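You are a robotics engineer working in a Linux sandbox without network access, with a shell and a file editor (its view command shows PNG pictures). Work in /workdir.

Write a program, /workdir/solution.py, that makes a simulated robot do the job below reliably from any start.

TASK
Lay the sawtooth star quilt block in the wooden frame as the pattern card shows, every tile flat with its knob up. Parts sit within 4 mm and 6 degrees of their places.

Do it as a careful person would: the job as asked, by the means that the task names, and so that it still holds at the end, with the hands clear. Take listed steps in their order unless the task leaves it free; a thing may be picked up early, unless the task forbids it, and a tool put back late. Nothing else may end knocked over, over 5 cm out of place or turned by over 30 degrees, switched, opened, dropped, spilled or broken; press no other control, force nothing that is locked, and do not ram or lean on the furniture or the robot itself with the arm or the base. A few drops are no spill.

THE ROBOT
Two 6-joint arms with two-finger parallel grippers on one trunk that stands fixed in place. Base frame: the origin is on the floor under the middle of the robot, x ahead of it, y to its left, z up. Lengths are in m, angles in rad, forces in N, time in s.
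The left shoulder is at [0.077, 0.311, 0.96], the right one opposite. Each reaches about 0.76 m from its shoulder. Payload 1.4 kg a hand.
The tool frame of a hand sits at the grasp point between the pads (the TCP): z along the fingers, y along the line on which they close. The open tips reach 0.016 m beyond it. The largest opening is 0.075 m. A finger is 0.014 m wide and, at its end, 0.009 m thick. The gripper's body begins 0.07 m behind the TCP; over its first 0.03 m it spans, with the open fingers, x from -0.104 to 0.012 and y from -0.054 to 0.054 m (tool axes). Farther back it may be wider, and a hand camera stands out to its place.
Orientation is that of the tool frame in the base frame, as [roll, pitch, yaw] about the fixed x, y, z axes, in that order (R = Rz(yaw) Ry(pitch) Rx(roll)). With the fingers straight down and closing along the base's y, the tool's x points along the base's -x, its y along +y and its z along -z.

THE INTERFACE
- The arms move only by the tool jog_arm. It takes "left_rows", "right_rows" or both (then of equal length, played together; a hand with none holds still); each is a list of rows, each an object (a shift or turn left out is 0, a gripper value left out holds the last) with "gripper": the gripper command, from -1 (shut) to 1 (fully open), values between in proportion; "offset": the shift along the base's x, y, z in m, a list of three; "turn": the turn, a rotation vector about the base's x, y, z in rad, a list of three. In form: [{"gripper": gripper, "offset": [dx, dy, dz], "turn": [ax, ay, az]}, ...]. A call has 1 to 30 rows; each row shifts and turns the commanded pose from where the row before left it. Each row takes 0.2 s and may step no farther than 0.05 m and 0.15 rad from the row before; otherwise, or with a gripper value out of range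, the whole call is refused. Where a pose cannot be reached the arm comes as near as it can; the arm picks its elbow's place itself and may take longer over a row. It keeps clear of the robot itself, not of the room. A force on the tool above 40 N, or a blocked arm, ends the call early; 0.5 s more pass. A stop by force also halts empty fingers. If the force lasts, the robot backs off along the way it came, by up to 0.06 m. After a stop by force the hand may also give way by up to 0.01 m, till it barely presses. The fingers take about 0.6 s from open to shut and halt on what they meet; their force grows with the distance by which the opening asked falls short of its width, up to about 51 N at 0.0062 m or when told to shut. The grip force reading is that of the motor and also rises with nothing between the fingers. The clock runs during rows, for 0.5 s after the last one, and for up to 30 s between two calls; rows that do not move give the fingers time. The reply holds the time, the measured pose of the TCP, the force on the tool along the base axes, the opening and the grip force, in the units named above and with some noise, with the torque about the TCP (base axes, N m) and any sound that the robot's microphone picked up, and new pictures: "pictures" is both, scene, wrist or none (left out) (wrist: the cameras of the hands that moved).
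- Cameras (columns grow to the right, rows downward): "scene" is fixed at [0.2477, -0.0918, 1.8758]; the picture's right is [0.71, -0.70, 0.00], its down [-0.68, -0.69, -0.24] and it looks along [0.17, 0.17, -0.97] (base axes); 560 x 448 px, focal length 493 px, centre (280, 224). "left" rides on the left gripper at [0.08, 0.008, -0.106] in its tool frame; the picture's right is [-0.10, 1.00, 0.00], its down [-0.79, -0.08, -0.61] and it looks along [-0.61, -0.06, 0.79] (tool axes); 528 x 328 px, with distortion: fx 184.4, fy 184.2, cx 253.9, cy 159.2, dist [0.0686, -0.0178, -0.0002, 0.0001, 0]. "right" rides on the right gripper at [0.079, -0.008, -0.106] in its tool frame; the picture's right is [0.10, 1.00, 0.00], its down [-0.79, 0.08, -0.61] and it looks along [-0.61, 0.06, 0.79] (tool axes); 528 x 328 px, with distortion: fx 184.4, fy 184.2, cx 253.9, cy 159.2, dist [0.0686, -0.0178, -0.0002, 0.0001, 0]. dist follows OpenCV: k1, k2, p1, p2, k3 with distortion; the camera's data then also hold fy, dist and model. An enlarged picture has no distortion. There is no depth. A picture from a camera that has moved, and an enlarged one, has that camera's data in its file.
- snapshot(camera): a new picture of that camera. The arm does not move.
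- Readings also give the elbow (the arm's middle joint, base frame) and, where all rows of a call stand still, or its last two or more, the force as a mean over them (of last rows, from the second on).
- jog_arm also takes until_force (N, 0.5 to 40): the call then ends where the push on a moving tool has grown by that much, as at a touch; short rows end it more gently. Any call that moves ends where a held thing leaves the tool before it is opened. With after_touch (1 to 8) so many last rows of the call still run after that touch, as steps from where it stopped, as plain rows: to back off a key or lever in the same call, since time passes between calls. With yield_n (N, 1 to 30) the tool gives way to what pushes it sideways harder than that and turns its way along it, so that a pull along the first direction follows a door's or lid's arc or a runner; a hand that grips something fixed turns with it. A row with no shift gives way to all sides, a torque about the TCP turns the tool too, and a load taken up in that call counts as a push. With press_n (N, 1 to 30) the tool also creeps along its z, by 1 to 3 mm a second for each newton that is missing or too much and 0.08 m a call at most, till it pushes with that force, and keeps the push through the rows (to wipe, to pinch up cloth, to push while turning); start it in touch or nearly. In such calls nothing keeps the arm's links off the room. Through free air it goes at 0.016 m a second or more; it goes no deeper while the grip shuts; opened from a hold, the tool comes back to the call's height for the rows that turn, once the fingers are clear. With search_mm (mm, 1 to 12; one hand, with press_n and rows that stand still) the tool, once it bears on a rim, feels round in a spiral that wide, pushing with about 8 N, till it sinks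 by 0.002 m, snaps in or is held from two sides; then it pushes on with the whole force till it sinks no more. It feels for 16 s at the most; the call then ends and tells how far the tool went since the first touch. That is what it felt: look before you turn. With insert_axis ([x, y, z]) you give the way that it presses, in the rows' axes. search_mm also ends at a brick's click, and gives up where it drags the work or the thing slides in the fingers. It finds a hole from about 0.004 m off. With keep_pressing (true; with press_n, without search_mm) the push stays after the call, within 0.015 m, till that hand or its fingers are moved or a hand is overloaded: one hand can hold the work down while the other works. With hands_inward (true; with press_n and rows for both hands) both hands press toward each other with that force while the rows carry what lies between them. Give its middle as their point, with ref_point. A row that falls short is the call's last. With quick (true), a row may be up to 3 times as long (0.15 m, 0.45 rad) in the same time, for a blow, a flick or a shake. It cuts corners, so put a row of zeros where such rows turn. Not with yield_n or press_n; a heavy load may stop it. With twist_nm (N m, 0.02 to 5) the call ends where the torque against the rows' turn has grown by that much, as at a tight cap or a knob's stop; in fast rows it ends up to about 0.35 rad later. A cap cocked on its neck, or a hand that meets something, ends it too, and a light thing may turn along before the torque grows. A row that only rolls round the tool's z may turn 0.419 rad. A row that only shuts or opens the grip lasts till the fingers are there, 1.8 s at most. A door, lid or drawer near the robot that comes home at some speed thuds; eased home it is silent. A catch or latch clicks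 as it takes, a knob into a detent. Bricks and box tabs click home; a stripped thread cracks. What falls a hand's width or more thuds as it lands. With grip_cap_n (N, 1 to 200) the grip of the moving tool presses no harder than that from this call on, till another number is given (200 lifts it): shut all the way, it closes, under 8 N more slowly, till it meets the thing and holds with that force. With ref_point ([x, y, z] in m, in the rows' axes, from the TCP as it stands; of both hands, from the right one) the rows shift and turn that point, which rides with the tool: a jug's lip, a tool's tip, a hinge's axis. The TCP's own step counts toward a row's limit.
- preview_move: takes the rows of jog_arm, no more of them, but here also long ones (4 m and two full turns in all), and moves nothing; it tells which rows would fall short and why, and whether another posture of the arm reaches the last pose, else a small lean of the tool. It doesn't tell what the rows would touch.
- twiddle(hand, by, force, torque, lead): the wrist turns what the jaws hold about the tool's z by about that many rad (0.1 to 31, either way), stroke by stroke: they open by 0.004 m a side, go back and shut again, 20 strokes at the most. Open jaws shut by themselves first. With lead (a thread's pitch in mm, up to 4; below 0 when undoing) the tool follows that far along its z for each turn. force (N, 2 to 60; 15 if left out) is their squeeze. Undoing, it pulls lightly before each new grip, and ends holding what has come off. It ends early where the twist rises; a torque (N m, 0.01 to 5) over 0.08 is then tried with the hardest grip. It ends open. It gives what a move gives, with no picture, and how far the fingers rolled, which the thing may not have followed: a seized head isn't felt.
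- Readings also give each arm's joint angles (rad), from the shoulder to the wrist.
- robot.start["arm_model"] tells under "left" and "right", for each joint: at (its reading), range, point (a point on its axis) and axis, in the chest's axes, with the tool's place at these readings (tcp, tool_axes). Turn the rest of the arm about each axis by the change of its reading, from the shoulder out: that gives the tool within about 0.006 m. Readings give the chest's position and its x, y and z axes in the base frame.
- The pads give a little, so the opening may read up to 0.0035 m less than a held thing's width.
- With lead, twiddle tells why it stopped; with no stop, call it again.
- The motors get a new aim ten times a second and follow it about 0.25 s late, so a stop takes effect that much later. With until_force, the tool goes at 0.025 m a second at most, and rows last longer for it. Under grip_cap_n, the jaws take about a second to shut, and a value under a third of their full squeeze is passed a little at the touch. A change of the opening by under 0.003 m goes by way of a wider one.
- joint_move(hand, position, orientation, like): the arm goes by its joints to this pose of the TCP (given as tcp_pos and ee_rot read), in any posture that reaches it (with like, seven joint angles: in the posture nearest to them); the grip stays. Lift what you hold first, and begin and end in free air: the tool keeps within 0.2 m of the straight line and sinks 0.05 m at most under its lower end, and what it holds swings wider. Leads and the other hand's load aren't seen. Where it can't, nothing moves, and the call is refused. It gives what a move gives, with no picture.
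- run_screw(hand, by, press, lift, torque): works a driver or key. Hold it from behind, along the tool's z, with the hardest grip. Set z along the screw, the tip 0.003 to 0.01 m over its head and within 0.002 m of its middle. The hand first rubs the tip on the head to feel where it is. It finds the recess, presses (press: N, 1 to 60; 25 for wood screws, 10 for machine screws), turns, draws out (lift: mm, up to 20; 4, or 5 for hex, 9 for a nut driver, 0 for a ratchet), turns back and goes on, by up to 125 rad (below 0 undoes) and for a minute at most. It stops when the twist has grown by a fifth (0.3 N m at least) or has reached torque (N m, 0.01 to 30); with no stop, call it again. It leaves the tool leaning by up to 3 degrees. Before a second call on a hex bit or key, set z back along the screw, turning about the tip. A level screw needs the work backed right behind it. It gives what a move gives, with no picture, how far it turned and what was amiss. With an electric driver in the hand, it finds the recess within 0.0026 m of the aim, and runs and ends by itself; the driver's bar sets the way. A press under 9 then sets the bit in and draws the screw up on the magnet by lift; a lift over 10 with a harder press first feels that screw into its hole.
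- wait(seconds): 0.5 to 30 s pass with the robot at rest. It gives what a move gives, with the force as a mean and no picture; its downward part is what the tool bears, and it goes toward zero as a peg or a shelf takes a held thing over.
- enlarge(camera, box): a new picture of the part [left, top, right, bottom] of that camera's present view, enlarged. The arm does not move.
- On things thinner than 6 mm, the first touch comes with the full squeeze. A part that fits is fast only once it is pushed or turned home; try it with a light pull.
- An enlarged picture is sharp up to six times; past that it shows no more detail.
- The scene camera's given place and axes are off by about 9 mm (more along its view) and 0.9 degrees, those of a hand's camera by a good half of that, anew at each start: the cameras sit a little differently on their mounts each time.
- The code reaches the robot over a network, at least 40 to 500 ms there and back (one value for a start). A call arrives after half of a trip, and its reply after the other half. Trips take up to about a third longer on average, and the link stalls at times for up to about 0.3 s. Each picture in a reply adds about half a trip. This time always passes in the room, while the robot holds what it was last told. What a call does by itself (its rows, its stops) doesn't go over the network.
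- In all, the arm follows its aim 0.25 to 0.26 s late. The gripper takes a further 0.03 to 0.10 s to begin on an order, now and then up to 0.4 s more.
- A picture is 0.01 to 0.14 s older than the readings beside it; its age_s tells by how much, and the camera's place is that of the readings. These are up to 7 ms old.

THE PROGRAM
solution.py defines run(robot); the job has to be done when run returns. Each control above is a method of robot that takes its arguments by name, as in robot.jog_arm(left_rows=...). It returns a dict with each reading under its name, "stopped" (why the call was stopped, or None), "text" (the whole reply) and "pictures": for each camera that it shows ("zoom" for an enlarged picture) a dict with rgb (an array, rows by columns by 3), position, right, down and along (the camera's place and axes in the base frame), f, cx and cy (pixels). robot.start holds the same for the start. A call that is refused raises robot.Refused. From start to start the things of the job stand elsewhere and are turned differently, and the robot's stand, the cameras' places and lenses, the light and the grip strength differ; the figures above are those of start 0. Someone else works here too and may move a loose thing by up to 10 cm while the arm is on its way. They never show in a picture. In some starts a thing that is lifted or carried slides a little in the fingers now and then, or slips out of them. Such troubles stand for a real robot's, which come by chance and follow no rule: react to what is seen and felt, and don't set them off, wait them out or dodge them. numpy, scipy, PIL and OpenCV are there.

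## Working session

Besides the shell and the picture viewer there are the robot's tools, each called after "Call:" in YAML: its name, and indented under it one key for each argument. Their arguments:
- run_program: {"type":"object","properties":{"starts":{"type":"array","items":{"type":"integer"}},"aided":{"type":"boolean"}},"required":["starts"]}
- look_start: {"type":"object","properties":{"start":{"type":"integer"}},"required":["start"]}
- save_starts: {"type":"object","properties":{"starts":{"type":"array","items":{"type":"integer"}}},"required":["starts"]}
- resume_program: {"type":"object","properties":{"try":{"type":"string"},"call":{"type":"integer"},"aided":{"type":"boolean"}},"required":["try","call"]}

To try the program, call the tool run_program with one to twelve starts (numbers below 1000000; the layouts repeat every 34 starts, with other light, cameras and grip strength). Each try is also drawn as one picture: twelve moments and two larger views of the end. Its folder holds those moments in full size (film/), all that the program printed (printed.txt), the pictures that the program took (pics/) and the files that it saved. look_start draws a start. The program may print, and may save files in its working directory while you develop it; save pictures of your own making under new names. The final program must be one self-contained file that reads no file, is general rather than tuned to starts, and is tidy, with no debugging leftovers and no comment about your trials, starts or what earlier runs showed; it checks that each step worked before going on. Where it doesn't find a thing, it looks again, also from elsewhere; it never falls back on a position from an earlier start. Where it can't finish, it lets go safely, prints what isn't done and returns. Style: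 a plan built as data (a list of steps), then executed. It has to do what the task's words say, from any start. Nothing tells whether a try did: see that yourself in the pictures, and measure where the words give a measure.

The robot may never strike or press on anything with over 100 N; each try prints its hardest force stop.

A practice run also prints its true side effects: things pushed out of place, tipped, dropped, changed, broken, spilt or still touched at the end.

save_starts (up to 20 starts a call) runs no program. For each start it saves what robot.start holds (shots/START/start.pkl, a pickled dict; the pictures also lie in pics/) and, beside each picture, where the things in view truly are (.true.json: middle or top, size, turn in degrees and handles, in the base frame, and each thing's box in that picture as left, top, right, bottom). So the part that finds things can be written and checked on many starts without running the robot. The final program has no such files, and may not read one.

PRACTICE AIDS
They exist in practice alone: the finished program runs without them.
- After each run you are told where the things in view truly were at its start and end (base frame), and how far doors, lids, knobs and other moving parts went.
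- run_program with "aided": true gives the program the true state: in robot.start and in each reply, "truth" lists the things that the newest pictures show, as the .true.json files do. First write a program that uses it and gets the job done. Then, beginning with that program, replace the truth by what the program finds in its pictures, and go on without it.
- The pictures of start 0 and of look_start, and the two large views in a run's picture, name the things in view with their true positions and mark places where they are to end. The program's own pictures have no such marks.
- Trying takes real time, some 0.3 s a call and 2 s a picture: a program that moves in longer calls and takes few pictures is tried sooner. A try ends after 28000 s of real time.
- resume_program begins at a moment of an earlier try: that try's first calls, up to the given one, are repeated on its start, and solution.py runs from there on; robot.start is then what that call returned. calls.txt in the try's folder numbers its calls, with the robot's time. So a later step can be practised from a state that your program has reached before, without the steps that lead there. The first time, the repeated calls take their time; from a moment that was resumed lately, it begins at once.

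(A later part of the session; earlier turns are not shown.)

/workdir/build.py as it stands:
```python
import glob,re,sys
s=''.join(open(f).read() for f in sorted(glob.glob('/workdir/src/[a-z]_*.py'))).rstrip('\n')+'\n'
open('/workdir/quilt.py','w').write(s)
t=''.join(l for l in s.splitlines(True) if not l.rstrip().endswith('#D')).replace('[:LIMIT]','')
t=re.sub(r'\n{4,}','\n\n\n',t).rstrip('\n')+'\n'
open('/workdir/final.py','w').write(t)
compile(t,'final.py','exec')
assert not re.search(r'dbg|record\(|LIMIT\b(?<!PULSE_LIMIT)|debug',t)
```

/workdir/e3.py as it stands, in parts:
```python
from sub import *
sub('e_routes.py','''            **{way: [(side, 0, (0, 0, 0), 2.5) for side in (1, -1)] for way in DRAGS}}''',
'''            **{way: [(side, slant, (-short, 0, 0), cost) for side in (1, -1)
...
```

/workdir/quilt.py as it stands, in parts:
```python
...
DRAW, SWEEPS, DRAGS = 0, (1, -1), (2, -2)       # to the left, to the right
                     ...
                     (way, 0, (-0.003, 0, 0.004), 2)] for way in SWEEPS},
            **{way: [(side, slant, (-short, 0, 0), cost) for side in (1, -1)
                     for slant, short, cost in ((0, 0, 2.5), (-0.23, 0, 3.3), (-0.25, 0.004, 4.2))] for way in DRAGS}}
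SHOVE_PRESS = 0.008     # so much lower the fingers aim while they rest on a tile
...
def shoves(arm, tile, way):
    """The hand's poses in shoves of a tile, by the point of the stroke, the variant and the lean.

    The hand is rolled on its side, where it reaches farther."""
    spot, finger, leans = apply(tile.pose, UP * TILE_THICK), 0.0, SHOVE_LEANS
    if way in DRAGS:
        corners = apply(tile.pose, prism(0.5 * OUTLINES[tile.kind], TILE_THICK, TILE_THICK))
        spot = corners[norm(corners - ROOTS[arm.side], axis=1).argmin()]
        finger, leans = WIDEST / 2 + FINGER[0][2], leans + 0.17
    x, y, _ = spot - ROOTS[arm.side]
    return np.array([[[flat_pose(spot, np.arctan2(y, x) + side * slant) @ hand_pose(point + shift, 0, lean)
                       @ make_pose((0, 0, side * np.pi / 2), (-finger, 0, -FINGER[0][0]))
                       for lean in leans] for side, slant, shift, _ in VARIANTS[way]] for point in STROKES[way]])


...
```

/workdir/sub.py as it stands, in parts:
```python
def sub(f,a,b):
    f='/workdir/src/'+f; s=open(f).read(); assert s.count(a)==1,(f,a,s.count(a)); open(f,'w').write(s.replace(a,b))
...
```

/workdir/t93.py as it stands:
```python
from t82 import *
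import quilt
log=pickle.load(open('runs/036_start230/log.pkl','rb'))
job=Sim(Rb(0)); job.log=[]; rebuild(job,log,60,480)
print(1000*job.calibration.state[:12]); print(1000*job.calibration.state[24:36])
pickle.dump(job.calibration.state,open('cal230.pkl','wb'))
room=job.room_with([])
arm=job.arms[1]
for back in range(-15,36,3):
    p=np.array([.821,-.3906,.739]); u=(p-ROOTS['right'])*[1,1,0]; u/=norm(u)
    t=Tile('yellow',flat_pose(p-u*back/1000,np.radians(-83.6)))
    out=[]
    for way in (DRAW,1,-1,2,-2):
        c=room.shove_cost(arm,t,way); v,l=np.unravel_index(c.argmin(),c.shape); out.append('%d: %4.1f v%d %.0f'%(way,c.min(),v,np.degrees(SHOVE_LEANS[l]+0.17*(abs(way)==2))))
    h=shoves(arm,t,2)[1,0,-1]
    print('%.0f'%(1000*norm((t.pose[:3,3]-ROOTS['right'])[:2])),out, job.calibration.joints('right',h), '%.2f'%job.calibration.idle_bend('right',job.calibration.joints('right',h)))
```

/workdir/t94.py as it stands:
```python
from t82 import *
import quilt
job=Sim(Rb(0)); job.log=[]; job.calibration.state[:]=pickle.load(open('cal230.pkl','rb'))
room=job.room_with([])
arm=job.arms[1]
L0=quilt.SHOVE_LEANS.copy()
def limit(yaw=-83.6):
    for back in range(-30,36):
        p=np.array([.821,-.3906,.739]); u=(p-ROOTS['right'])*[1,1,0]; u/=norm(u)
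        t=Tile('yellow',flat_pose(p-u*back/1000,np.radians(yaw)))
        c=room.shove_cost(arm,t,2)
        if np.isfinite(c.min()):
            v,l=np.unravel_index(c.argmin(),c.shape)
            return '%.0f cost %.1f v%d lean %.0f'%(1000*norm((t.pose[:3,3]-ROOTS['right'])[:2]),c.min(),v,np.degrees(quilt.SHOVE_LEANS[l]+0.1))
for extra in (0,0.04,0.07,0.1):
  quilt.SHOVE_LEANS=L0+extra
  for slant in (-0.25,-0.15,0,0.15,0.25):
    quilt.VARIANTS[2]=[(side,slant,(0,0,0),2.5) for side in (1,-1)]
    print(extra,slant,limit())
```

```bash
cd /workdir && for d in runs/*_start230 runs/*_start94 runs/*_start60 runs/*_start26; do [ -f $d/dbg.txt ] && { echo $d; grep -n "SHOVED r -\?2\|shove .* -\?2 " $d/dbg.txt | cut -c1-130 | head -14; }; done 2>/dev/null | grep -v 037 | tail -70; python3 t94.py
```

```text
runs/036_start230
125: 230.2 v63 shove blue [737.59  55.99 737.15] {} -2 left 6.610
130: 245.7 v64 shove blue [740.4   60.85 736.5 ] {} -2 left 6.765
137: 255.7 v66 SHOVED r -2 721.682 718.538 [ -2.52  -0.48  42.64 -10.65 -19.62   0.37]
138: 255.7 v66 shove blue [729.53  39.18 736.57] {} -2 left 6.333
145: 265.0 v68 SHOVED r -2 718.735 719.145 [ 7.75  1.28 33.46 -3.   -8.61  0.79]
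146: 265.0 v68 shove blue [726.13  29.   736.71] {} -2 right 6.184
153: 286.2 v70 SHOVED r -2 740.228 744.092 [-18.74   2.41  23.82   4.03   0.54   1.73]
154: 286.2 v70 shove blue [730.68  22.28 740.07] {} -2 right 6.044
161: 302.0 v72 SHOVED r -2 745.183 741.926 [  1.47  -1.49  38.41   8.23 -25.71   1.53]
126: 228.3 v59 shove blue [736.98  55.05 736.94] {} -2 left 6.596
133: 248.2 v61 SHOVED r -2 721.253 723.012 [-0.9  -0.76 -6.41  1.09 -2.21  0.81]
134: 248.2 v61 shove blue [741.78  59.33 736.85] {} -2 left 7.216
141: 263.9 v63 SHOVED r -2 723.669 722.461 [-2.63  0.36 13.12 -3.38 -5.85  0.33]
142: 263.9 v63 shove blue [738.95  53.05 737.11] {} -2 right 7.397
149: 286.2 v65 SHOVED r -2 764.349 765.403 [ 2.55  0.23 18.89  0.59  1.16  1.87]
150: 286.2 v65 shove blue [740.64  50.09 740.54] {} -2 right 7.514
157: 302.3 v67 SHOVED r -2 765.499 765.351 [ -7.74  -7.25 -10.16   0.59  -1.47   1.35]
158: 302.3 v67 shove blue [740.93  49.43 740.59] {} -2 left 7.635
165: 325.4 v69 SHOVED r -2 724.842 723.000 [-3.31  3.42  7.38 -3.84 -5.17  0.89]
166: 325.4 v69 shove blue [738.52  50.31 737.43] {} -2 left 7.570
173: 334.8 v71 SHOVED r -2 723.279 724.458 [ 1.55 -1.45  0.5   0.98 -0.76  0.2 ]
174: 334.8 v71 shove blue [740.18  50.61 737.15] {} -2 left 7.925
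181: 350.9 v73 SHOVED r -2 724.490 728.277 [-4.3  -3.39  8.08  3.87 -0.44  0.52]
runs/029_start94
runs/030_start94
runs/031_start94
93: 204.7 v50 shove blue [737.61  58.43 736.4 ] {} -2 left 6.485
130: 267.0 v59 shove blue [741.14  61.98 739.  ] {} -2 left 6.537
137: 287.2 v61 SHOVED r -2 722.015 720.454 [ -1.55  -2.12  56.24  -9.71 -21.73   0.63]
138: 287.2 v61 shove blue [731.47  38.87 739.38] {} -2 left 6.253
145: 296.8 v63 SHOVED r -2 720.243 723.917 [ -3.43   3.18  68.32  -5.61 -23.23  -0.65]
154: 317.1 v65 shove blue [721.27   7.81 741.9 ] {} -2 right 5.196
161: 333.0 v67 SHOVED r -2 729.173 702.089 [ 124.    652.98 2086.75  -11.13  -42.19   41.99]
171: 346.4 v70 shove blue [720.64   8.82 742.87] {} -2 right 5.148
178: 355.9 v72 SHOVED r -2 729.074 734.436 [-13.52  -3.77   7.11   7.22  -2.87   1.26]
runs/017_start60
runs/023_start60
runs/016_start26
runs/022_start26
runs/023_start26
runs/025_start26
0 -0.25 774 cost 8.7 v1 lean 72
0 -0.15 773 cost 8.7 v0 lean 72
0 0 767 cost 8.7 v0 lean 72
0 0.15 756 cost 8.6 v0 lean 72
0 0.25 746 cost 8.5 v0 lean 72
0.04 -0.25 776 cost 9.1 v1 lean 74
0.04 -0.15 775 cost 9.2 v0 lean 74
0.04 0 769 cost 9.2 v0 lean 74
0.04 0.15 758 cost 9.1 v0 lean 74
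0.04 0.25 748 cost 9.0 v0 lean 74
0.07 -0.25 777 cost 9.5 v0 lean 76
0.07 -0.15 775 cost 9.1 v0 lean 76
0.07 0 769 cost 9.1 v0 lean 76
0.07 0.15 759 cost 9.5 v0 lean 76
0.07 0.25 749 cost 9.4 v0 lean 76
0.1 -0.25 777 cost 9.6 v0 lean 77
0.1 -0.15 776 cost 9.6 v0 lean 77
0.1 0 770 cost 9.6 v0 lean 77
0.1 0.15 759 cost 9.6 v0 lean 77
0.1 0.25 749 cost 9.4 v0 lean 75
```

```bash
cd /workdir && python3 - <<'E'
from sub import *
sub('e_routes.py','''            **{way: [(side, slant, (-short, 0, 0), cost) for side in (1, -1)
                     for slant, short, cost in ((0, 0, 2.5), (-0.23, 0, 3.3), (-0.25, 0.004, 4.2))] for way in DRAGS}}''','''            **{way: [(side, slant, (-short, 0, 0), cost) for side in (1, -1)
                     for slant, short, cost in ((0, 0, 2.5), (-0.23, 0, 14), (-0.25, 0.004, 16))] for way in DRAGS}}''')
sub('e_routes.py','leans + 0.17','leans + 0.1')
E
python3 build.py && awk 'length>120' final.py; sed -i 's/SHOVE_LEANS\[l\]+0.17/SHOVE_LEANS[l]+0.1/' t93.py; python3 t93.py | cut -c1-120; cp quilt.py solution.py
```

```text
[  -0.98    0.03   -2.51 -109.66   55.3   -83.17   -0.      6.27  -10.63    7.77   -0.     -0.  ]
[  0.2    0.57   0.13  -6.28  -6.76 -11.39  -0.     0.29   0.9    4.31  -0.     0.  ]
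781 ['0:  inf v0 25', '1:  inf v0 25', '-1:  inf v0 25', '2:  inf v0 31', '-2:  inf v0 31'] [-0.18  1.81  0.1  -0.02  0.
778 ['0:  inf v0 25', '1:  inf v0 25', '-1:  inf v0 25', '2:  inf v0 31', '-2:  inf v0 31'] [-0.18  1.8   0.13 -0.03  0.
775 ['0:  inf v0 25', '1:  inf v0 25', '-1:  inf v0 25', '2:  inf v0 31', '-2:  inf v0 31'] [-0.18  1.79  0.15 -0.04  0.
772 ['0:  inf v0 25', '1:  inf v0 25', '-1:  inf v0 25', '2: 21.2 v5 72', '-2: 21.2 v5 72'] [-0.18  1.78  0.17 -0.06  0.
769 ['0:  inf v0 25', '1:  inf v0 25', '-1:  inf v0 25', '2: 19.5 v4 72', '-2: 19.5 v4 72'] [-0.18  1.77  0.2  -0.07  0.
766 ['0:  inf v0 25', '1:  inf v0 25', '-1:  inf v0 25', '2: 18.8 v4 72', '-2: 18.8 v4 72'] [-0.18  1.76  0.22 -0.08  0.
763 ['0:  inf v0 25', '1:  inf v0 25', '-1:  inf v0 25', '2: 18.4 v4 72', '-2: 18.4 v4 72'] [-0.19  1.7   0.33 -0.14  0.
760 ['0:  inf v0 25', '1:  inf v0 25', '-1:  inf v0 25', '2:  7.5 v0 72', '-2:  7.5 v0 72'] [-0.19  1.64  0.47 -0.21  0.
757 ['0:  inf v0 25', '1:  inf v0 25', '-1:  inf v0 25', '2:  7.0 v0 72', '-2:  7.0 v0 72'] [-0.19  1.6   0.56 -0.26  0.
754 ['0:  inf v0 25', '1:  inf v0 25', '-1:  inf v0 25', '2:  6.6 v3 72', '-2:  6.6 v3 72'] [-0.19  1.56  0.62 -0.29  0.
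751 ['0:  8.4 v2 66', '1:  8.8 v3 66', '-1:  8.8 v3 66', '2:  6.3 v3 72', '-2:  6.3 v3 72'] [-0.19  1.54  0.68 -0.32  0.
748 ['0:  7.5 v2 66', '1:  7.9 v3 66', '-1:  7.9 v3 66', '2:  6.1 v3 72', '-2:  6.1 v3 72'] [-0.19  1.52  0.73 -0.35  0.
745 ['0:  5.9 v0 66', '1:  6.8 v2 64', '-1:  6.8 v2 64', '2:  5.9 v3 72', '-2:  5.9 v3 72'] [-0.19  1.49  0.77 -0.37  0.
742 ['0:  5.3 v0 66', '1:  5.9 v2 64', '-1:  5.9 v2 64', '2:  5.7 v3 72', '-2:  5.7 v3 72'] [-0.19  1.48  0.81 -0.4   0.
739 ['0:  4.8 v0 64', '1:  5.4 v2 62', '-1:  5.4 v2 62', '2:  5.6 v3 70', '-2:  5.6 v3 70'] [-0.19  1.46  0.85 -0.42  0.
736 ['0:  4.4 v0 62', '1:  4.9 v2 62', '-1:  4.9 v2 62', '2:  5.4 v3 70', '-2:  5.4 v3 70'] [-0.19  1.44  0.89 -0.44  0.
733 ['0:  4.1 v1 62', '1:  4.5 v2 60', '-1:  4.5 v2 60', '2:  5.3 v3 70', '-2:  5.3 v3 70'] [-0.19  1.42  0.92 -0.46  0.
```

Call:
run_program:
  starts: [230,94]

```text
start 230: the program ran to its end; ended at 1538 s after 1244 calls; force stops 0; side effects: none; picture: runs/038_start230/film.png
truly, at the start (base frame, m): quilt block frame middle [0.52, -0.09, 0.755], turned -90.0 degrees; square tile middle [0.371, -0.138, 0.758], turned 82.0 degrees; square tile middle [0.774, -0.264, 0.752], turned 87.0 degrees; square tile middle [0.557, 0.247, 0.76], turned 134.0 degrees; square tile middle [0.547, -0.285, 0.76], turned 5.0 degrees; large triangle tile middle [0.54, 0.095, 0.76], turned 164.0 degrees; large triangle tile middle [0.381, -0.418, 0.761], turned -63.0 degrees; large triangle tile middle [0.735, 0.051, 0.752], turned 130.0 degrees; large triangle tile middle [0.651, -0.365, 0.76], turned 94.0 degrees; small triangle tile middle [0.353, 0.172, 0.751], turned -151.0 degrees; small triangle tile middle [0.751, -0.12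, 0.752], turned 110.0 degrees; small triangle tile middle [0.668, -0.155, 0.76], turned 162.0 degrees; small triangle tile middle [0.739, -0.425, 0.752], turned 6.0 degrees; small triangle tile middle [0.536, -0.449, 0.757], turned -22.0 degrees; small triangle tile middle [0.369, 0.013, 0.758], turned -173.0 degrees; small triangle tile middle [0.474, -0.285, 0.76], turned 72.0 degrees
truly, at the end (base frame, m): quilt block frame middle [0.52, -0.09, 0.755], turned -90.0 degrees; square tile middle [0.452, -0.021, 0.766], turned 0.0 degrees; square tile middle [0.588, -0.158, 0.766], turned 90.0 degrees; square tile middle [0.452, -0.157, 0.766], turned 90.0 degrees; square tile middle [0.589, -0.021, 0.766], turned 0.0 degrees; large triangle tile middle [0.452, -0.088, 0.766], turned -90.0 degrees; large triangle tile middle [0.588, -0.09, 0.766], turned 90.0 degrees; large triangle tile middle [0.521, -0.157, 0.766], turned 0.0 degrees; large triangle tile middle [0.52, -0.021, 0.766], turned 180.0 degrees; small triangle tile middle [0.453, -0.065, 0.766], turned -90.0 degrees; small triangle tile middle [0.587, -0.113, 0.766], turned 89.0 degrees; small triangle tile middle [0.544, -0.022, 0.766], turned -180.0 degrees; small triangle tile middle [0.496, -0.157, 0.766], turned 0.0 degrees; small triangle tile middle [0.453, -0.113, 0.766], turned -89.0 degrees; small triangle tile middle [0.497, -0.023, 0.766], turned 180.0 degrees; small triangle tile middle [0.588, -0.066, 0.766], turned 90.0 degrees
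Trying again: the left arm was stopped: stopped in row 5 (left hand): the arm was blocked; the commanded pose is now the measured one.
Trying again: the left arm was stopped: stopped in row 5 (left hand): the arm was blocked; the commanded pose is now the measured one.
Trying again: the yellow tile has slid in the fingers.
The block is laid.

start 94: the program ran to its end; ended at 1569 s after 1184 calls; force stops 0; side effects: none; picture: runs/038_start94/film.png
truly, at the start (base frame, m): quilt block frame middle [0.52, -0.09, 0.755], turned -90.0 degrees; square tile middle [0.371, -0.138, 0.758], turned 82.0 degrees; square tile middle [0.774, -0.264, 0.752], turned 87.0 degrees; square tile middle [0.557, 0.247, 0.76], turned 134.0 degrees; square tile middle [0.547, -0.285, 0.76], turned 5.0 degrees; large triangle tile middle [0.54, 0.095, 0.76], turned 164.0 degrees; large triangle tile middle [0.381, -0.418, 0.761], turned -63.0 degrees; large triangle tile middle [0.735, 0.051, 0.752], turned 130.0 degrees; large triangle tile middle [0.651, -0.365, 0.76], turned 94.0 degrees; small triangle tile middle [0.353, 0.172, 0.751], turned -151.0 degrees; small triangle tile middle [0.751, -0.12, 0.752], turned 110.0 degrees; small triangle tile middle [0.668, -0.155, 0.76], turned 162.0 degrees; small triangle tile middle [0.739, -0.425, 0.752], turned 6.0 degrees; small triangle tile middle [0.536, -0.449, 0.757], turned -22.0 degrees; small triangle tile middle [0.369, 0.013, 0.758], turned -173.0 degrees; small triangle tile middle [0.474, -0.285, 0.76], turned 72.0 degrees
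truly, at the end (base frame, m): quilt block frame middle [0.52, -0.09, 0.755], turned -90.0 degrees; square tile middle [0.452, -0.022, 0.766], turned 0.0 degrees; square tile middle [0.588, -0.158, 0.766], turned 91.0 degrees; square tile middle [0.451, -0.158, 0.766], turned 90.0 degrees; square tile middle [0.588, -0.022, 0.766], turned 0.0 degrees; large triangle tile middle [0.452, -0.09, 0.766], turned -90.0 degrees; large triangle tile middle [0.588, -0.09, 0.766], turned 90.0 degrees; large triangle tile middle [0.52, -0.157, 0.766], turned 0.0 degrees; large triangle tile middle [0.519, -0.022, 0.766], turned -179.0 degrees; small triangle tile middle [0.452, -0.066, 0.766], turned -89.0 degrees; small triangle tile middle [0.587, -0.114, 0.766], turned 91.0 degrees; small triangle tile middle [0.544, -0.023, 0.766], turned 180.0 degrees; small triangle tile middle [0.496, -0.157, 0.766], turned 1.0 degrees; small triangle tile middle [0.452, -0.114, 0.766], turned -91.0 degrees; small triangle tile middle [0.496, -0.023, 0.766], turned -180.0 degrees; small triangle tile middle [0.588, -0.067, 0.766], turned 90.0 degrees
Trying again: the left arm was stopped: stopped in row 5 (left hand): the arm was blocked; the commanded pose is now the measured one.
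Trying again: the yellow tile has slid in the fingers.
Trying again: the yellow tile is not between the fingers.
The block is laid.
```

```bash
cd /workdir; for d in runs/038_start230 runs/038_start94; do echo $d; grep -n "shove blue\|SHOVED r -\?2\|TROUBLE" $d/dbg.txt | cut -c1-150 | head -40; done
```

```text
runs/038_start230
126: 229.6 v59 shove blue [737.8   55.53 737.92] {} -2 left 6.642
130: 246.2 v60 TROUBLE the left arm was stopped: stopped in row 5 (left hand): the arm was blocked; the commanded pose is now the measured one
131: 246.2 v60 shove blue [740.34  60.85 736.08] {} -2 left 6.819
135: 252.0 v61 TROUBLE the left arm was stopped: stopped in row 5 (left hand): the arm was blocked; the commanded pose is now the measured one
136: 252.0 v61 shove blue [738.93  58.12 735.79] {} -2 left 6.783
143: 262.0 v63 SHOVED r -2 720.949 719.658 [  1.33  -0.9   19.59  -6.67 -14.46   0.46]
144: 262.0 v63 shove blue [733.09  45.32 736.39] {} -2 left 6.530
151: 271.5 v65 SHOVED r -2 720.134 716.737 [ 6.25  2.   24.23 -7.   -8.58  0.44]
152: 271.5 v65 shove blue [725.65  34.26 736.26] {} -2 left 6.203
159: 281.3 v67 SHOVED r -2 717.141 720.689 [  6.43   1.12  22.68  -0.46 -10.45   0.31]
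160: 281.3 v67 shove blue [724.73  21.57 735.96] {} -2 right 5.919
167: 302.0 v69 SHOVED r -2 735.113 734.392 [ -5.51  -3.43  15.82   9.82 -23.45   0.55]
168: 302.0 v69 shove blue [734.23  -8.9  738.03] {} 0 right 4.218
176: 310.8 v71 shove blue [720.64 -14.86 738.81] {} 0 right 3.836
184: 319.3 v73 shove blue [720.51 -17.22 738.34] {} -1 right 4.381
192: 334.8 v75 shove blue [730.01 -50.33 738.72] {} 0 right 3.117
200: 349.4 v77 shove blue [720.37 -56.29 738.23] {} 0 right 2.782
208: 358.2 v79 shove blue [721.25 -58.92 738.07] {} -1 right 3.198
216: 373.3 v81 shove blue [731.48 -96.23 738.26] {} 0 right 2.524
224: 388.8 v83 shove blue [720.45 -98.86 737.9 ] {} 0 right 2.145
232: 397.6 v85 shove blue [ 721.25 -101.54  737.68] {} -1 right 2.432
240: 412.6 v87 shove blue [ 731.41 -139.79  737.62] {} 0 right 2.147
248: 427.9 v89 shove blue [ 720.59 -143.89  737.2 ] {} 0 right 1.721
256: 442.6 v91 shove blue [ 721.22 -144.3   737.96] {} -1 right 1.934
264: 451.7 v93 shove blue [ 728.25 -186.71  738.07] {} 0 right 1.661
272: 460.7 v95 shove blue [ 721.03 -188.52  738.07] {} 0 right 1.487
911:1175.2 v283 TROUBLE the yellow tile has slid in the fingers
runs/038_start94
97: 208.1 v53 shove blue [737.53  58.92 736.98] {} -2 left 6.486
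101: 221.7 v54 TROUBLE the left arm was stopped: stopped in row 5 (left hand): the arm was blocked; the commanded pose is now the measured one
134: 271.4 v62 shove blue [740.79  62.59 738.42] {} -2 left 6.581
141: 292.2 v64 SHOVED r -2 721.407 718.710 [  0.13  -1.47  57.25 -10.34 -20.2    0.36]
142: 292.2 v64 shove blue [730.15  40.29 739.04] {} -2 left 6.187
149: 302.1 v66 SHOVED r -2 718.458 721.845 [ -1.47   4.    59.44  -4.99 -20.93   0.11]
150: 302.1 v66 shove blue [722.94  14.39 738.68] {} 0 right 5.336
158: 322.2 v68 shove blue [721.02   9.51 741.82] {} -2 right 5.242
165: 338.2 v70 SHOVED r -2 729.297 735.352 [ -34.23 -150.8  -140.33    4.88    3.86   -3.43]
166: 338.2 v70 shove blue [725.54  12.74 738.45] {} 0 right 5.411
174: 354.2 v72 shove blue [721.09   8.34 741.86] {} -2 right 5.223
181: 370.1 v74 SHOVED r -2 729.044 730.322 [-6.93 21.26 22.86  1.55 -0.29  2.2 ]
182: 370.1 v74 shove blue [722.3    7.78 744.05] {} -2 right 5.189
189: 386.8 v76 SHOVED r -2 732.328 728.280 [ -6.84  -4.98  25.34   6.6  -24.7    1.6 ]
190: 386.8 v76 shove blue [730.   -14.54 741.85] {} 0 right 3.799
198: 396.7 v78 shove blue [721.24 -18.28 741.61] {} 0 right 3.702
206: 405.9 v80 shove blue [722.02 -20.38 741.47] {} -1 right 4.944
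214: 422.0 v82 shove blue [730.93 -53.38 742.18] {} 0 right 3.005
222: 437.6 v84 shove blue [721.31 -58.05 741.34] {} 0 right 2.747
230: 447.0 v86 shove blue [722.13 -59.61 740.82] {} -1 right 3.383
238: 462.9 v88 shove blue [732.64 -96.95 741.66] {} 0 right 2.487
246: 478.9 v90 shove blue [ 721.34 -102.23  740.7 ] {} 0 right 2.108
254: 494.6 v92 shove blue [ 721.38 -102.69  741.9 ] {} -1 right 2.297
262: 504.4 v94 shove blue [ 732.29 -141.68  741.25] {} 0 right 2.092
270: 513.9 v96 shove blue [ 721.08 -145.67  740.89] {} 0 right 1.669
278: 523.2 v98 shove blue [ 721.47 -146.51  741.34] {} -1 right 1.868
286: 533.0 v100 shove blue [ 728.02 -187.31  741.24] {} 0 right 1.618
294: 542.6 v102 shove blue [ 722.36 -189.57  740.82] {} 0 right 1.493
812:1150.7 v257 TROUBLE the yellow tile has slid in the fingers
860:1204.2 v272 TROUBLE the yellow tile is not between the fingers
```

```bash
cd /workdir && cat src/d_arm.py
```

```text
# ---------------------------------------------------------------- the arms

# Joints, from the trunk out: swing, shoulder, elbow, wrist pitch, wrist yaw, wrist roll.
ROOTS = {"left": np.array([0.06, 0.3, 0.96]), "right": np.array([0.06, -0.3, 0.96])}
OUTWARD = {"left": 1, "right": -1}
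SHOULDER_OUT, UPPER_ARM, FOREARM, WRIST, STRAIGHT = 0.02, 0.264, 0.2522, 0.074, 0.2402
WRIST_TO_TCP = np.array([0.044, 0.0, 0.1663])
LEAST_BEND = 0.1
LOWER = np.array([-2.3, -1.3, STRAIGHT + LEAST_BEND, -1.46, -1.4, -1.96])
UPPER = np.array([2.3, 1.98, 2.85, 1.46, 1.4, 1.96])
SWING, SHOULDER, ELBOW, PITCH = range(4)
WELL_BENT, STRETCHED = 1.3, 1.0    # the straighter the elbow, the less finely it can be set

# A joint at rest sticks until its aim is farther off than its friction band. A brief pulse
# of the aim past a threshold moves it by a share of the excess; the first two need two rows.
BAND = np.array([0.007, 0.029, 0.017, 0.021, 0.017, 0.016])
BAND_MIDDLE = np.array([0, -0.003, -0.004, 0, 0, 0])
PULSE_THRESHOLD = np.array([0.009, 0.038, 0.028, 0.029, 0.026, 0.024])
PULSE_SHARE = np.array([0.8, 1.1, 0.5, 0.4, 0.35, 0.5])
PULSE_SCATTER = np.array([0.0015, 0.0025, 0.003, 0.0012, 0.0015, 0.0015])
PULSE_LONG = np.array([1, 1, 0, 0, 0, 0])
PULSE_LIMIT = 0.026
PLAY = np.array([0.003, 0, 0, 0, 0, 0])     # how far each link lags behind its motor, either way

# The hand, in the tool frame. A finger: (z, x of its far edge, thickness), from the tip back.
FINGER = [(0.016, -0.0061, 0.0027), (-0.01, -0.0254, 0.0074), (-0.07, -0.07, 0.031)]
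FINGER_NEAR = 0.0061
PALM = prism(np.array([[-0.104, -0.054], [0.012, -0.054], [0.012, 0.054], [-0.104, 0.054]]), -0.1, -0.07)
CAMERA = np.array([[x, y, z] for x, z in ((0.095, -0.094), (0.108, -0.111)) for y in (-0.03, 0, 0.03)])
LENS = np.array([0.08, 0, -0.106])
WIDEST = 0.075
STAND_FRONT, STAND_TOP = 0.162, 0.862       # of the robot's own stand


def hand_pose(place, heading, lean):
    """The fingers point down and, by lean, toward heading; the camera is behind them."""
    return flat_pose(place, heading) @ make_pose((0, np.pi - lean, 0))


def forward(side, joints):
    swing, upper, elbow, pitch, yaw, roll = joints
    angles = np.array([upper, upper + elbow - STRAIGHT, upper + elbow + pitch])
    links = np.array([UPPER_ARM, FOREARM, WRIST])
    wrist = (SHOULDER_OUT + links @ np.sin(angles), 0, links @ np.cos(angles))
    return (flat_pose(ROOTS[side], swing) @ make_pose((0, angles[2], 0), wrist) @ make_pose((-yaw, 0, 0))
            @ make_pose((0, 0, roll)) @ make_pose(shift=WRIST_TO_TCP))


def inverse(side, hands):
    """The joints for one or many poses; out of reach, the elbow is bent the wrong way."""
    axes = hands[..., :3, :3]
    x, y, z = np.moveaxis(hands[..., :3, 3] - axes @ WRIST_TO_TCP - ROOTS[side], -1, 0)
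    swing = np.arctan2(y, x)
    cos, sin = np.cos(swing)[..., None], np.sin(swing)[..., None]
    ahead, left = cos * axes[..., 0, :] + sin * axes[..., 1, :], cos * axes[..., 1, :] - sin * axes[..., 0, :]
    down = np.arctan2(ahead[..., 2], axes[..., 2, 2]) % (2 * np.pi)
    out, z = np.hypot(x, y) - SHOULDER_OUT - WRIST * np.sin(down), z - WRIST * np.cos(down)
    stretch = (out ** 2 + z ** 2 - UPPER_ARM ** 2 - FOREARM ** 2) / (2 * UPPER_ARM * FOREARM)
    bend = np.arccos(np.clip(stretch, -1, 1)) - np.maximum(stretch - 1, 0)
    upper = np.arctan2(out, z) - np.arctan2(FOREARM * np.sin(bend), UPPER_ARM + FOREARM * np.cos(bend))
    return np.stack([swing, upper, bend + STRAIGHT, down - upper - bend - STRAIGHT,
                     np.arcsin(np.clip(left[..., 2], -1, 1)), np.arctan2(left[..., 0], left[..., 1])], -1)


def reach_to(place):
    """The level distance of a place from the nearer arm's root."""
    return min(norm((place - root)[:2]) for root in ROOTS.values())


def within_limits(joints, leeway):
    return np.clip(joints, LOWER - leeway, UPPER + leeway)


def gravity_levers(joints):
    """Roughly how the arm's weight bears on each joint."""
    upper, elbow, pitch = np.moveaxis(joints[..., 1:4], -1, 0)
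    hand = 0.15 * np.sin(upper + elbow + pitch)
    fore = hand + 0.38 * np.sin(upper + elbow - STRAIGHT)
    return np.stack([0 * hand, fore + 0.53 * np.sin(upper), fore, hand, 0 * hand, 0 * hand], -1)


def finger_bodies(width):
    """Convex pieces of both fingers, in the tool frame."""
    slices = [[(x, width / 2 + y, z) for x in (far, FINGER_NEAR) for y in (0, thick)] for z, far, thick in FINGER]
    return [np.array(slices[i] + slices[i + 1]) * [1, sign, 1] for i in (0, 1) for sign in (1, -1)]


def off_stand(hands):
    """How far hands stay out of the space that the stand takes."""
    axes, places = np.swapaxes(hands[..., :3, :3], -1, -2), hands[..., None, :3, 3]
    camera, palm = CAMERA @ axes + places, PALM @ axes + places
    return np.minimum(np.maximum(camera[..., 0] - STAND_FRONT, camera[..., 2] - STAND_TOP).min(-1),
                      palm[..., 0].min(-1) - STAND_FRONT - 0.013)


def behind_stand(hands):
    """How far the stand's edge cuts into the camera's view of a tile at the fingertips."""
    lens, tile = hands[..., :3, :3] @ LENS + hands[..., :3, 3], hands[..., :3, 3] - (0.022, 0, 0.015)
    share = np.clip((lens[..., 2] - STAND_TOP) / np.maximum(lens[..., 2] - tile[..., 2], 0.01), 0, 1)
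    return np.maximum(STAND_FRONT - lens[..., 0] - share * (tile[..., 0] - lens[..., 0]), 0)


def finger_edges(width):
    """The outline of the open fingers as their own camera sees it."""
    (tip, far, thick), (back, back_far, back_thick) = FINGER[:2]
    corners = np.array([(back_far, 0, back), (far, 0, tip), (FINGER_NEAR, 0, tip), (FINGER_NEAR, thick, tip),
                        (FINGER_NEAR, back_thick, back)]) + [0, width / 2, 0]
    inward = np.array([(0, 1, 0), (0, 1, 0), (0, 0, -1), (0, -1, 0)])
    return np.vstack([edge(corners[i] * mirror, corners[i + 1] * mirror, inward[i] * mirror, number, COLOUR_ENDS)
                      for mirror in ([1, 1, 1], [1, -1, 1]) for i, number in enumerate((20, 10, 4, 20))])


class Calibration:
    """A Kalman filter over the small errors of both arms and over the frame's pose."""

    ARM_SPREAD = np.r_[0.004, 0.004, 0.004, 0.045, 0.025, 0.04, 0, 0.005, 0.017, 0.045, 0, 0,
                       np.repeat([0.004, 0.0005, 0.009, 0.003], 3)]
    PARTS = {"left": slice(0, 24), "right": slice(24, 48)}
    NOISE = np.repeat([0.003, 0.001], 3)

    def __init__(self):
        self.state = np.r_[np.zeros(48), 0.45, 0.0, 0.75, 0.0]
        self.covariance = np.diag(np.r_[self.ARM_SPREAD, self.ARM_SPREAD, 0.3, 0.3, 0.02, 1.0] ** 2)

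    def errors(self, side, state=None):
        """An arm's joint offsets, its sag, and the misplacement of its tool and of its root.

        The fingertips' place is read truer than their direction, so the root's place makes up for the wrist's pitch."""
        own = (self.state if state is None else state)[self.PARTS[side]]
        shift = own[21:] + (0.29 * own[PITCH], 0, 0)
        root = make_pose(own[18:21], ROOTS[side] + shift) @ make_pose(shift=-ROOTS[side])
        return own[:6], own[6:12], make_pose(own[12:15], own[15:18]), root

    def hand(self, side, joints, state=None):
        """Where the hand truly is when the joints read so."""
        offsets, sag, tool, root = self.errors(side, state)
        return root @ forward(side, joints + offsets + sag * gravity_levers(joints)) @ tool

    def joints(self, side, hands):
        offsets, sag, tool, root = self.errors(side)
        joints = inverse(side, inv(root) @ hands @ inv(tool)) - offsets
        return joints - sag * gravity_levers(joints)

    def idle_bend(self, side, joints):
        """The bend that the elbow keeps for making up for the wrist's pitch; with less, the hand strays far."""
        pitch = self.errors(side)[0][PITCH]
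        lever = np.sin(joints[..., PITCH] + joints[..., ELBOW] / 2 + 0.15)
        return np.maximum(np.sqrt(np.maximum(3.6 * pitch * lever, 0)), -3.3 * pitch)

    def frame(self, state=None):
        *place, yaw = (self.state if state is None else state)[48:]
        return flat_pose(place, yaw)

    def learn(self, side, joints, view, fit):
        """Take in one sight of the frame."""
        seen = inv(view.hand) @ fit.pose

        def miss(state):
            return difference(self.hand(side, joints, state) @ seen, self.frame(state))

        error = miss(self.state)
        slopes = np.array([miss(self.state + step) - error for step in np.eye(52) * 1e-6]).T / 1e-6
        noise = np.diag(self.NOISE ** 2) + 4 * inv(fit.information)
        wander = [0.001, 0.001, 0, 0.006]
        spread = slopes @ self.covariance @ slopes.T + noise
        if error @ np.linalg.solve(spread, error) > 30:
            wander = [0.1, 0.1, 0, 0.5]
        self.covariance[48:, 48:] += np.diag(np.square(wander))
        gain = self.covariance @ slopes.T @ inv(slopes @ self.covariance @ slopes.T + noise)
        self.state = self.state - gain @ error
        self.covariance = self.covariance - gain @ slopes @ self.covariance


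class Link:
    """The robot, with its newest readings."""

    def __init__(self, robot):
        self.robot, self.readings = robot, robot.start

    def call(self, control, **arguments):
        try:
            reply = getattr(self.robot, control)(**arguments)
        except self.robot.Refused as refusal:
            raise Trouble(f"{control} was refused: {refusal}") from None
        if "left_tcp_pos" in reply:
            self.readings = reply
        return reply


def camera_pose(picture):
    axes = np.array([picture["right"], picture["down"], picture["along"]]).T
    return make_pose(Rotation.from_matrix(axes).as_rotvec(), picture["position"])


class Arm:
    """One arm: moves that allow for its joints' friction, its gripper and its camera."""

    def __init__(self, link, side, calibration):
        self.link, self.side, self.calibration = link, side, calibration
        picture = link.readings["pictures"][side]
        self.mount = inv(self.read_pose()) @ camera_pose(picture)
        self.lens, self.picture_size = picture, picture["rgb"].shape[1::-1]
        self.motors = self.joints = inverse(side, self.read_pose())
        self.aim, self.aim_sure = self.motors, False        # the commanded joints
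        self.thresholds = np.array([PULSE_THRESHOLD] * 2)
        self.tile = self.grip = None    # the held tile and its pose in the tool frame

    def read_pose(self):
        turn = Rotation.from_euler("xyz", self.link.readings[f"{self.side}_ee_rot"])
        return make_pose(turn.as_rotvec(), self.link.readings[f"{self.side}_tcp_pos"])

    def call(self, control, **arguments):
        """Use one of the robot's controls, and note where the motors and the links then stand."""
        reply = self.link.call(control, **arguments)
        self.motors = inverse(self.side, self.read_pose())
        self.joints = np.clip(self.joints, self.motors - PLAY, self.motors + PLAY)
        return reply

    @property
    def hand(self):
        return self.calibration.hand(self.side, self.joints)

    @property
    def width(self):
        return self.link.readings[f"{self.side}_gripper_width"]

    @property
    def gripping(self):
        """Whether the fingers stand as on a knob or on a tile's faces."""
        return 0.004 < self.width < 0.016

    @property
    def pinching(self):
        """Whether a tile is held by its faces."""
        return self.tile is not None and abs(self.grip[1, 2]) > 0.7

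    def joints_for(self, hand):
        """The joints for a pose; toward one that is out of reach, the arm stretches as far as it may."""
        joints = self.calibration.joints(self.side, hand)
        straightest = STRAIGHT + np.hypot(LEAST_BEND, self.calibration.idle_bend(self.side, joints))
        lacking = np.maximum(straightest - joints[..., ELBOW], 0)
        return within_limits(joints + lacking[..., None] * [0, -0.49, 1, -0.51, 0, 0], 0.03)

    def jacobian(self, point):
        """How a pose that rides with the tool moves with each joint."""
        joints, here = self.joints, self.hand @ point
        return np.array([difference(self.calibration.hand(self.side, joints + step) @ point, here)
                         for step in np.eye(6) * 1e-5]).T / 1e-5

    def take_command(self):
        """Give the arm an absolute aim where it stands; rows only count from the last aim, and so drift."""
        aim = within_limits(self.motors + BAND_MIDDLE, 0.09)
        pose = forward(self.side, aim)
        with suppress(Trouble):
            self.call("joint_move", hand=self.side, position=pose[:3, 3].tolist(),
                      orientation=Rotation.from_matrix(pose[:3, :3]).as_euler("xyz").tolist(),
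                      like=list(self.link.readings[f"{self.side}_joint angles"]))
            self.aim, self.aim_sure = aim, True
        record("commands", side=self.side, aim=aim, moved=self.motors + BAND_MIDDLE - aim, ok=self.aim is aim)  #D

    def rows_to(self, aim):
        """The fewest rows that take the commanded joints evenly to aim."""
        for parts in count(1):
            poses = [forward(self.side, joints) for joints in np.linspace(self.aim, aim, parts + 1)]
            steps = list(map(difference, poses[1:], poses))
            if all(norm(step[:3]) < 0.148 and norm(step[3:]) < 0.049 for step in steps):
                self.aim = aim
                return [{"turn": step[:3].tolist(), "offset": step[3:].tolist()} for step in steps]

    def send(self, aims, width=None):
        """Play joint aims, a row each. Tells why the arm stopped or fell short, if it did."""
        if not self.aim_sure:
            self.take_command()
        rows = [row for aim in aims for row in self.rows_to(within_limits(aim, 0.09))]
        if width is not None:
            rows[0]["gripper"] = 2 * width / WIDEST - 1
        for first in range(0, len(rows), 30):
            reply = self.call("jog_arm", **{f"{self.side}_rows": rows[first:first + 30]})
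            mishap = reply["stopped"] or ("out of reach" if "out of reach" in reply["text"] else None)
            if mishap:
                dbg("STOP", self.side, mishap[:200], [l[:250] for l in reply["text"].splitlines() if "out of reach" in l], self.joints)  #D
                self.aim, self.aim_sure = self.motors, False
                return mishap
        return None

    def set_width(self, width):
        self.send([self.motors + BAND_MIDDLE] * 3, width)

    def follow(self, path, width=None, pace=1.0):
        """Move through a finely spaced joint path, each aim led by the joint's friction."""
        poses = [forward(self.side, joints) for joints in path]
        steps = np.array(list(map(difference, poses[1:], poses)))
        lengths = np.maximum(norm(steps[:, :3], axis=1) / 0.11, norm(steps[:, 3:], axis=1) / 0.036) / pace
        lengths = np.r_[0, np.cumsum(lengths + 1e-9)]
        speeds = np.array([0.5] + [1] * int(np.ceil(max(lengths[-1] - 1.35, 0))) + [0.6, 0.25])
        marks = np.cumsum(speeds) / speeds.sum() * lengths[-1]
        rows = np.array([np.interp(marks, lengths, joint) for joint in path.T]).T
        leads = (BAND + PLAY) * np.clip(np.diff(rows, axis=0, prepend=path[:1]) / 0.0003, -1, 1)
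        aims = rows + BAND_MIDDLE + leads
        stopped = self.send([*aims, aims[-1]], width)
        record("moves", side=self.side, start=path[0], goal=path[-1], lead=leads[-1], aim=aims[-1], q=self.joints, stopped=stopped, last=rows[-1] - rows[-2])  #D
        if stopped and norm(difference(self.read_pose(), poses[-1])[3:]) > 0.02:
            raise Trouble(f"the {self.side} arm was stopped: {stopped}")

    def straight(self, start, end):
        """The joint path on which the hand goes straight between two poses."""
        step = difference(end, start)
        return self.joints_for(np.array([nudged(start, step * share) for share in np.linspace(0, 1, 9)]))

    def slide(self, hand, width=None):
        """A short, slow, straight move."""
        path = self.straight(self.hand, hand)
        self.follow(np.vstack([self.joints, path[1:]]), width, 0.5)

    def lowest(self, hand):
        bodies = [*finger_bodies(self.width)[:2], PALM, CAMERA]
        if self.tile:
            bodies.append(apply(self.grip, tile_body(self.tile.kind)))
        return apply(hand, np.vstack(bodies))[:, 2].min()

    def travel(self, hand, clearance, width=None):
        """Go up to where all of the hand is above clearance, across, and down to a pose."""
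        def above(pose):
            return raised(pose, max(clearance - self.lowest(pose), 0))

        up, down = self.straight(self.hand, above(self.hand)), self.straight(above(hand), hand)
        across = np.linspace(up[-1], down[0], 40)
        for joints in across[1:-1]:
            for _ in range(3):
                passing = self.calibration.hand(self.side, joints)
                joints[SHOULDER] -= max(clearance - self.lowest(passing), 0) / 0.45
                joints[[ELBOW, PITCH]] += np.array([-1, 1]) * max(0.008 - off_stand(passing), 0) / 0.2
        self.follow(np.vstack([self.joints, up[1:], across, down]), width)
        self.take_command()

    def pulse(self, step, free=True):
        """Turn the joints by a few milliradians each; in free air, learn their thresholds from it."""
        step = step / max(1, abs(step).max() / PULSE_LIMIT)
        step = step + (step != 0) * (np.sign(step) * PLAY + self.joints - self.motors)
        start, which = self.motors, ((step > 0).astype(int), np.arange(6))
        swing = np.sign(step) * self.thresholds[which] + step / PULSE_SHARE
        middle = start + BAND_MIDDLE
        self.send([middle, middle + swing * PULSE_LONG, middle + swing, middle])
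        if free and start[ELBOW] > STRETCHED:
            short = (step - (self.motors - start)) * np.sign(step) / PULSE_SHARE
            self.thresholds[which] += np.clip(0.5 * short, -0.004, 0.004)
            self.thresholds = np.clip(self.thresholds, 0.4 * PULSE_THRESHOLD, PULSE_THRESHOLD + 0.025)
        record("pulses", side=self.side, start=start, step=step, swing=swing, got=self.motors - start, free=free)  #D

    def heave(self, height):
        """Raise or lower the hand a little by the shoulder alone, whose arc is true whatever the friction."""
        self.pulse(np.eye(6)[SHOULDER] * height / self.jacobian(np.eye(4))[5, SHOULDER], free=False)

    def trim(self, point, goal, weights, pulses=4, free=True):
        """Pulse a pose that rides with the tool toward goal, till its weighted error is under 1.

        Each pulse uses the set of joints that promises the least error, their scatter included."""
        for _ in range(pulses):
            error = weights @ difference(goal, self.hand @ point)
            if norm(error) < 1:
                break
            slopes = weights @ self.jacobian(point)
            options = []
            for used in np.ndindex(*[2] * 6):
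                part = slopes * used
                step = np.linalg.solve(part.T @ part + np.eye(6) / 0.04 ** 2, part.T @ error)
                cost = norm(error - part @ step) ** 2 + norm(part * PULSE_SCATTER) ** 2 + norm(step / 0.04) ** 2
                options.append((cost, step))
            step = min(options, key=lambda option: option[0])[1]
            if not step.any():
                break
            self.pulse(step, free)

    def look(self, toward=None, span=None):
        """A picture: the whole, or a part span pixels wide about a place in the tool frame."""
        size = np.array(self.picture_size)
        box = [0, 0, *size.tolist()]
        if toward is not None:
            local = apply(inv(self.mount), toward)
            middle = local[:2] / max(local[2], 0.01) * self.lens["f"] + [self.lens["cx"], self.lens["cy"]]
            part = size * np.clip(span / size[0], 1 / 6, 1)
            corner = np.clip(middle - part / 2, 0, size - part)
            box = np.r_[corner, corner + part].astype(int).tolist()
        picture = self.call("enlarge", camera=self.side, box=box)["pictures"]["zoom"]
        hand = self.hand
        view = View(picture, hand @ self.mount, hand)
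        view.hidden = view.covering([apply(hand, body) for body in [*finger_bodies(self.width), PALM]])
        record("views", side=self.side, q=self.joints, width=self.width, picture=picture, camera=view.camera, hand=hand, grip=self.grip, frame=self.calibration.frame(), time=self.link.readings["time_s"])  #D
        return view

    def look_at(self, place, size):
        """A picture of about this size around a place."""
        toward = apply(inv(self.hand), place)
        return self.look(toward, size * self.lens["f"] / apply(inv(self.mount), toward)[2])

    def sight_held(self, view):
        """The fit of the held tile in the tool frame, taken to lie in the plane that it had."""
        fit = fit_flat(view, self.tile.colour, view.hand @ self.grip, 0.003)
        fit.pose = inv(view.hand) @ fit.pose
        dbg("held", fit.support, fit.samples, 1000 * difference(fit.pose, self.grip), self.width)  #D
        return fit

    def check_grip(self, view=None):
        """Make sure that the tile is still held and, with a picture, that it has not slid.

        The picture also refines what it tells whatever the tile's distance: its yaw and its place sideways."""
        if not self.gripping:
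            raise Trouble(f"the {self.tile.colour} tile has left the fingers")
        if view:
            fit = self.sight_held(view)
            slip = difference(fit.pose, self.grip)
            if fit.support < 0.25 or norm(slip[:3]) > 0.06 or norm(slip[3:]) > 0.0011:
                self.grip = fit.pose
                raise Trouble(f"the {self.tile.colour} tile has slid in the fingers")
            self.grip = nudged(self.grip, slip * [0.5, 0.5, 0.5, 0, 0.5, 0])

    def find_fingers(self):
        """Correct the camera's place on the hand by where it sees the open fingers."""
        view = self.look((0, 0, 0.005), 200)
        edges, slack = finger_edges(self.width), np.repeat([0.004, 0.02], 3)
        guesses = [make_pose(shift=view.camera[:3, 2] * depth) @ view.hand for depth in np.linspace(-0.024, 0.024, 5)]
        fits = [fit_from_afar(view, guess, lambda eye: edges, "white", 0.016, slack, 0 * view.hidden)
                for guess in guesses]
        fit = max(fits, key=lambda fit: fit.support * fit.samples)
        dbg("fingers", self.side, fit.support, 1000 * (inv(view.hand) @ fit.pose)[:3, 3])  #D
        if fit.support * fit.samples < 0.6 * len(edges):
            return False
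        self.mount[:3, 3] -= (inv(view.hand) @ fit.pose)[:3, 3]
        return True
```

```bash
cd /workdir && python3 build.py && cp final.py solution.py && cp final.py fallback_039.py && cp -r src src_ctx14a && awk 'length>120' solution.py; grep -n "dbg\|debug\|LIMIT\b\|open(\|pickle\|record(\|save(" solution.py; wc -l solution.py; python3 -c "import solution; print('ok')"; sed -n 1,40p solution.py
```

```text
653:PULSE_LIMIT = 0.026
966:        step = step / max(1, abs(step).max() / PULSE_LIMIT)
1966 solution.py
ok
"""Lay the sawtooth star quilt block in its frame, as the pattern card shows.

The hand cameras do all the measuring: edge models of the frame and the tiles are fitted
to their pictures, so that hand, tile and frame are known relative to one another.
Poses are 4 x 4 matrices in the base frame; lengths are in m and angles in rad.
"""
from contextlib import contextmanager, suppress
from dataclasses import dataclass
from itertools import count, product

import cv2
import numpy as np
from scipy.linalg import block_diag
from scipy.optimize import minimize
from scipy.spatial.transform import Rotation

inv, norm = np.linalg.inv, np.linalg.norm
UP = np.array([0.0, 0.0, 1.0])


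class Trouble(Exception):
    """A step did not work."""


# ---------------------------------------------------------------- poses

def make_pose(turn=(0, 0, 0), shift=(0, 0, 0)):
    """The pose with this rotation vector and this position."""
    pose = np.eye(4)
    pose[:3, :3] = cv2.Rodrigues(np.array(turn, float))[0]
    pose[:3, 3] = shift
    return pose


def flat_pose(place, yaw=0.0):
    return make_pose((0, 0, yaw), place)


def apply(pose, points):
    return np.asarray(points) @ pose[:3, :3].T + pose[:3, 3]
```

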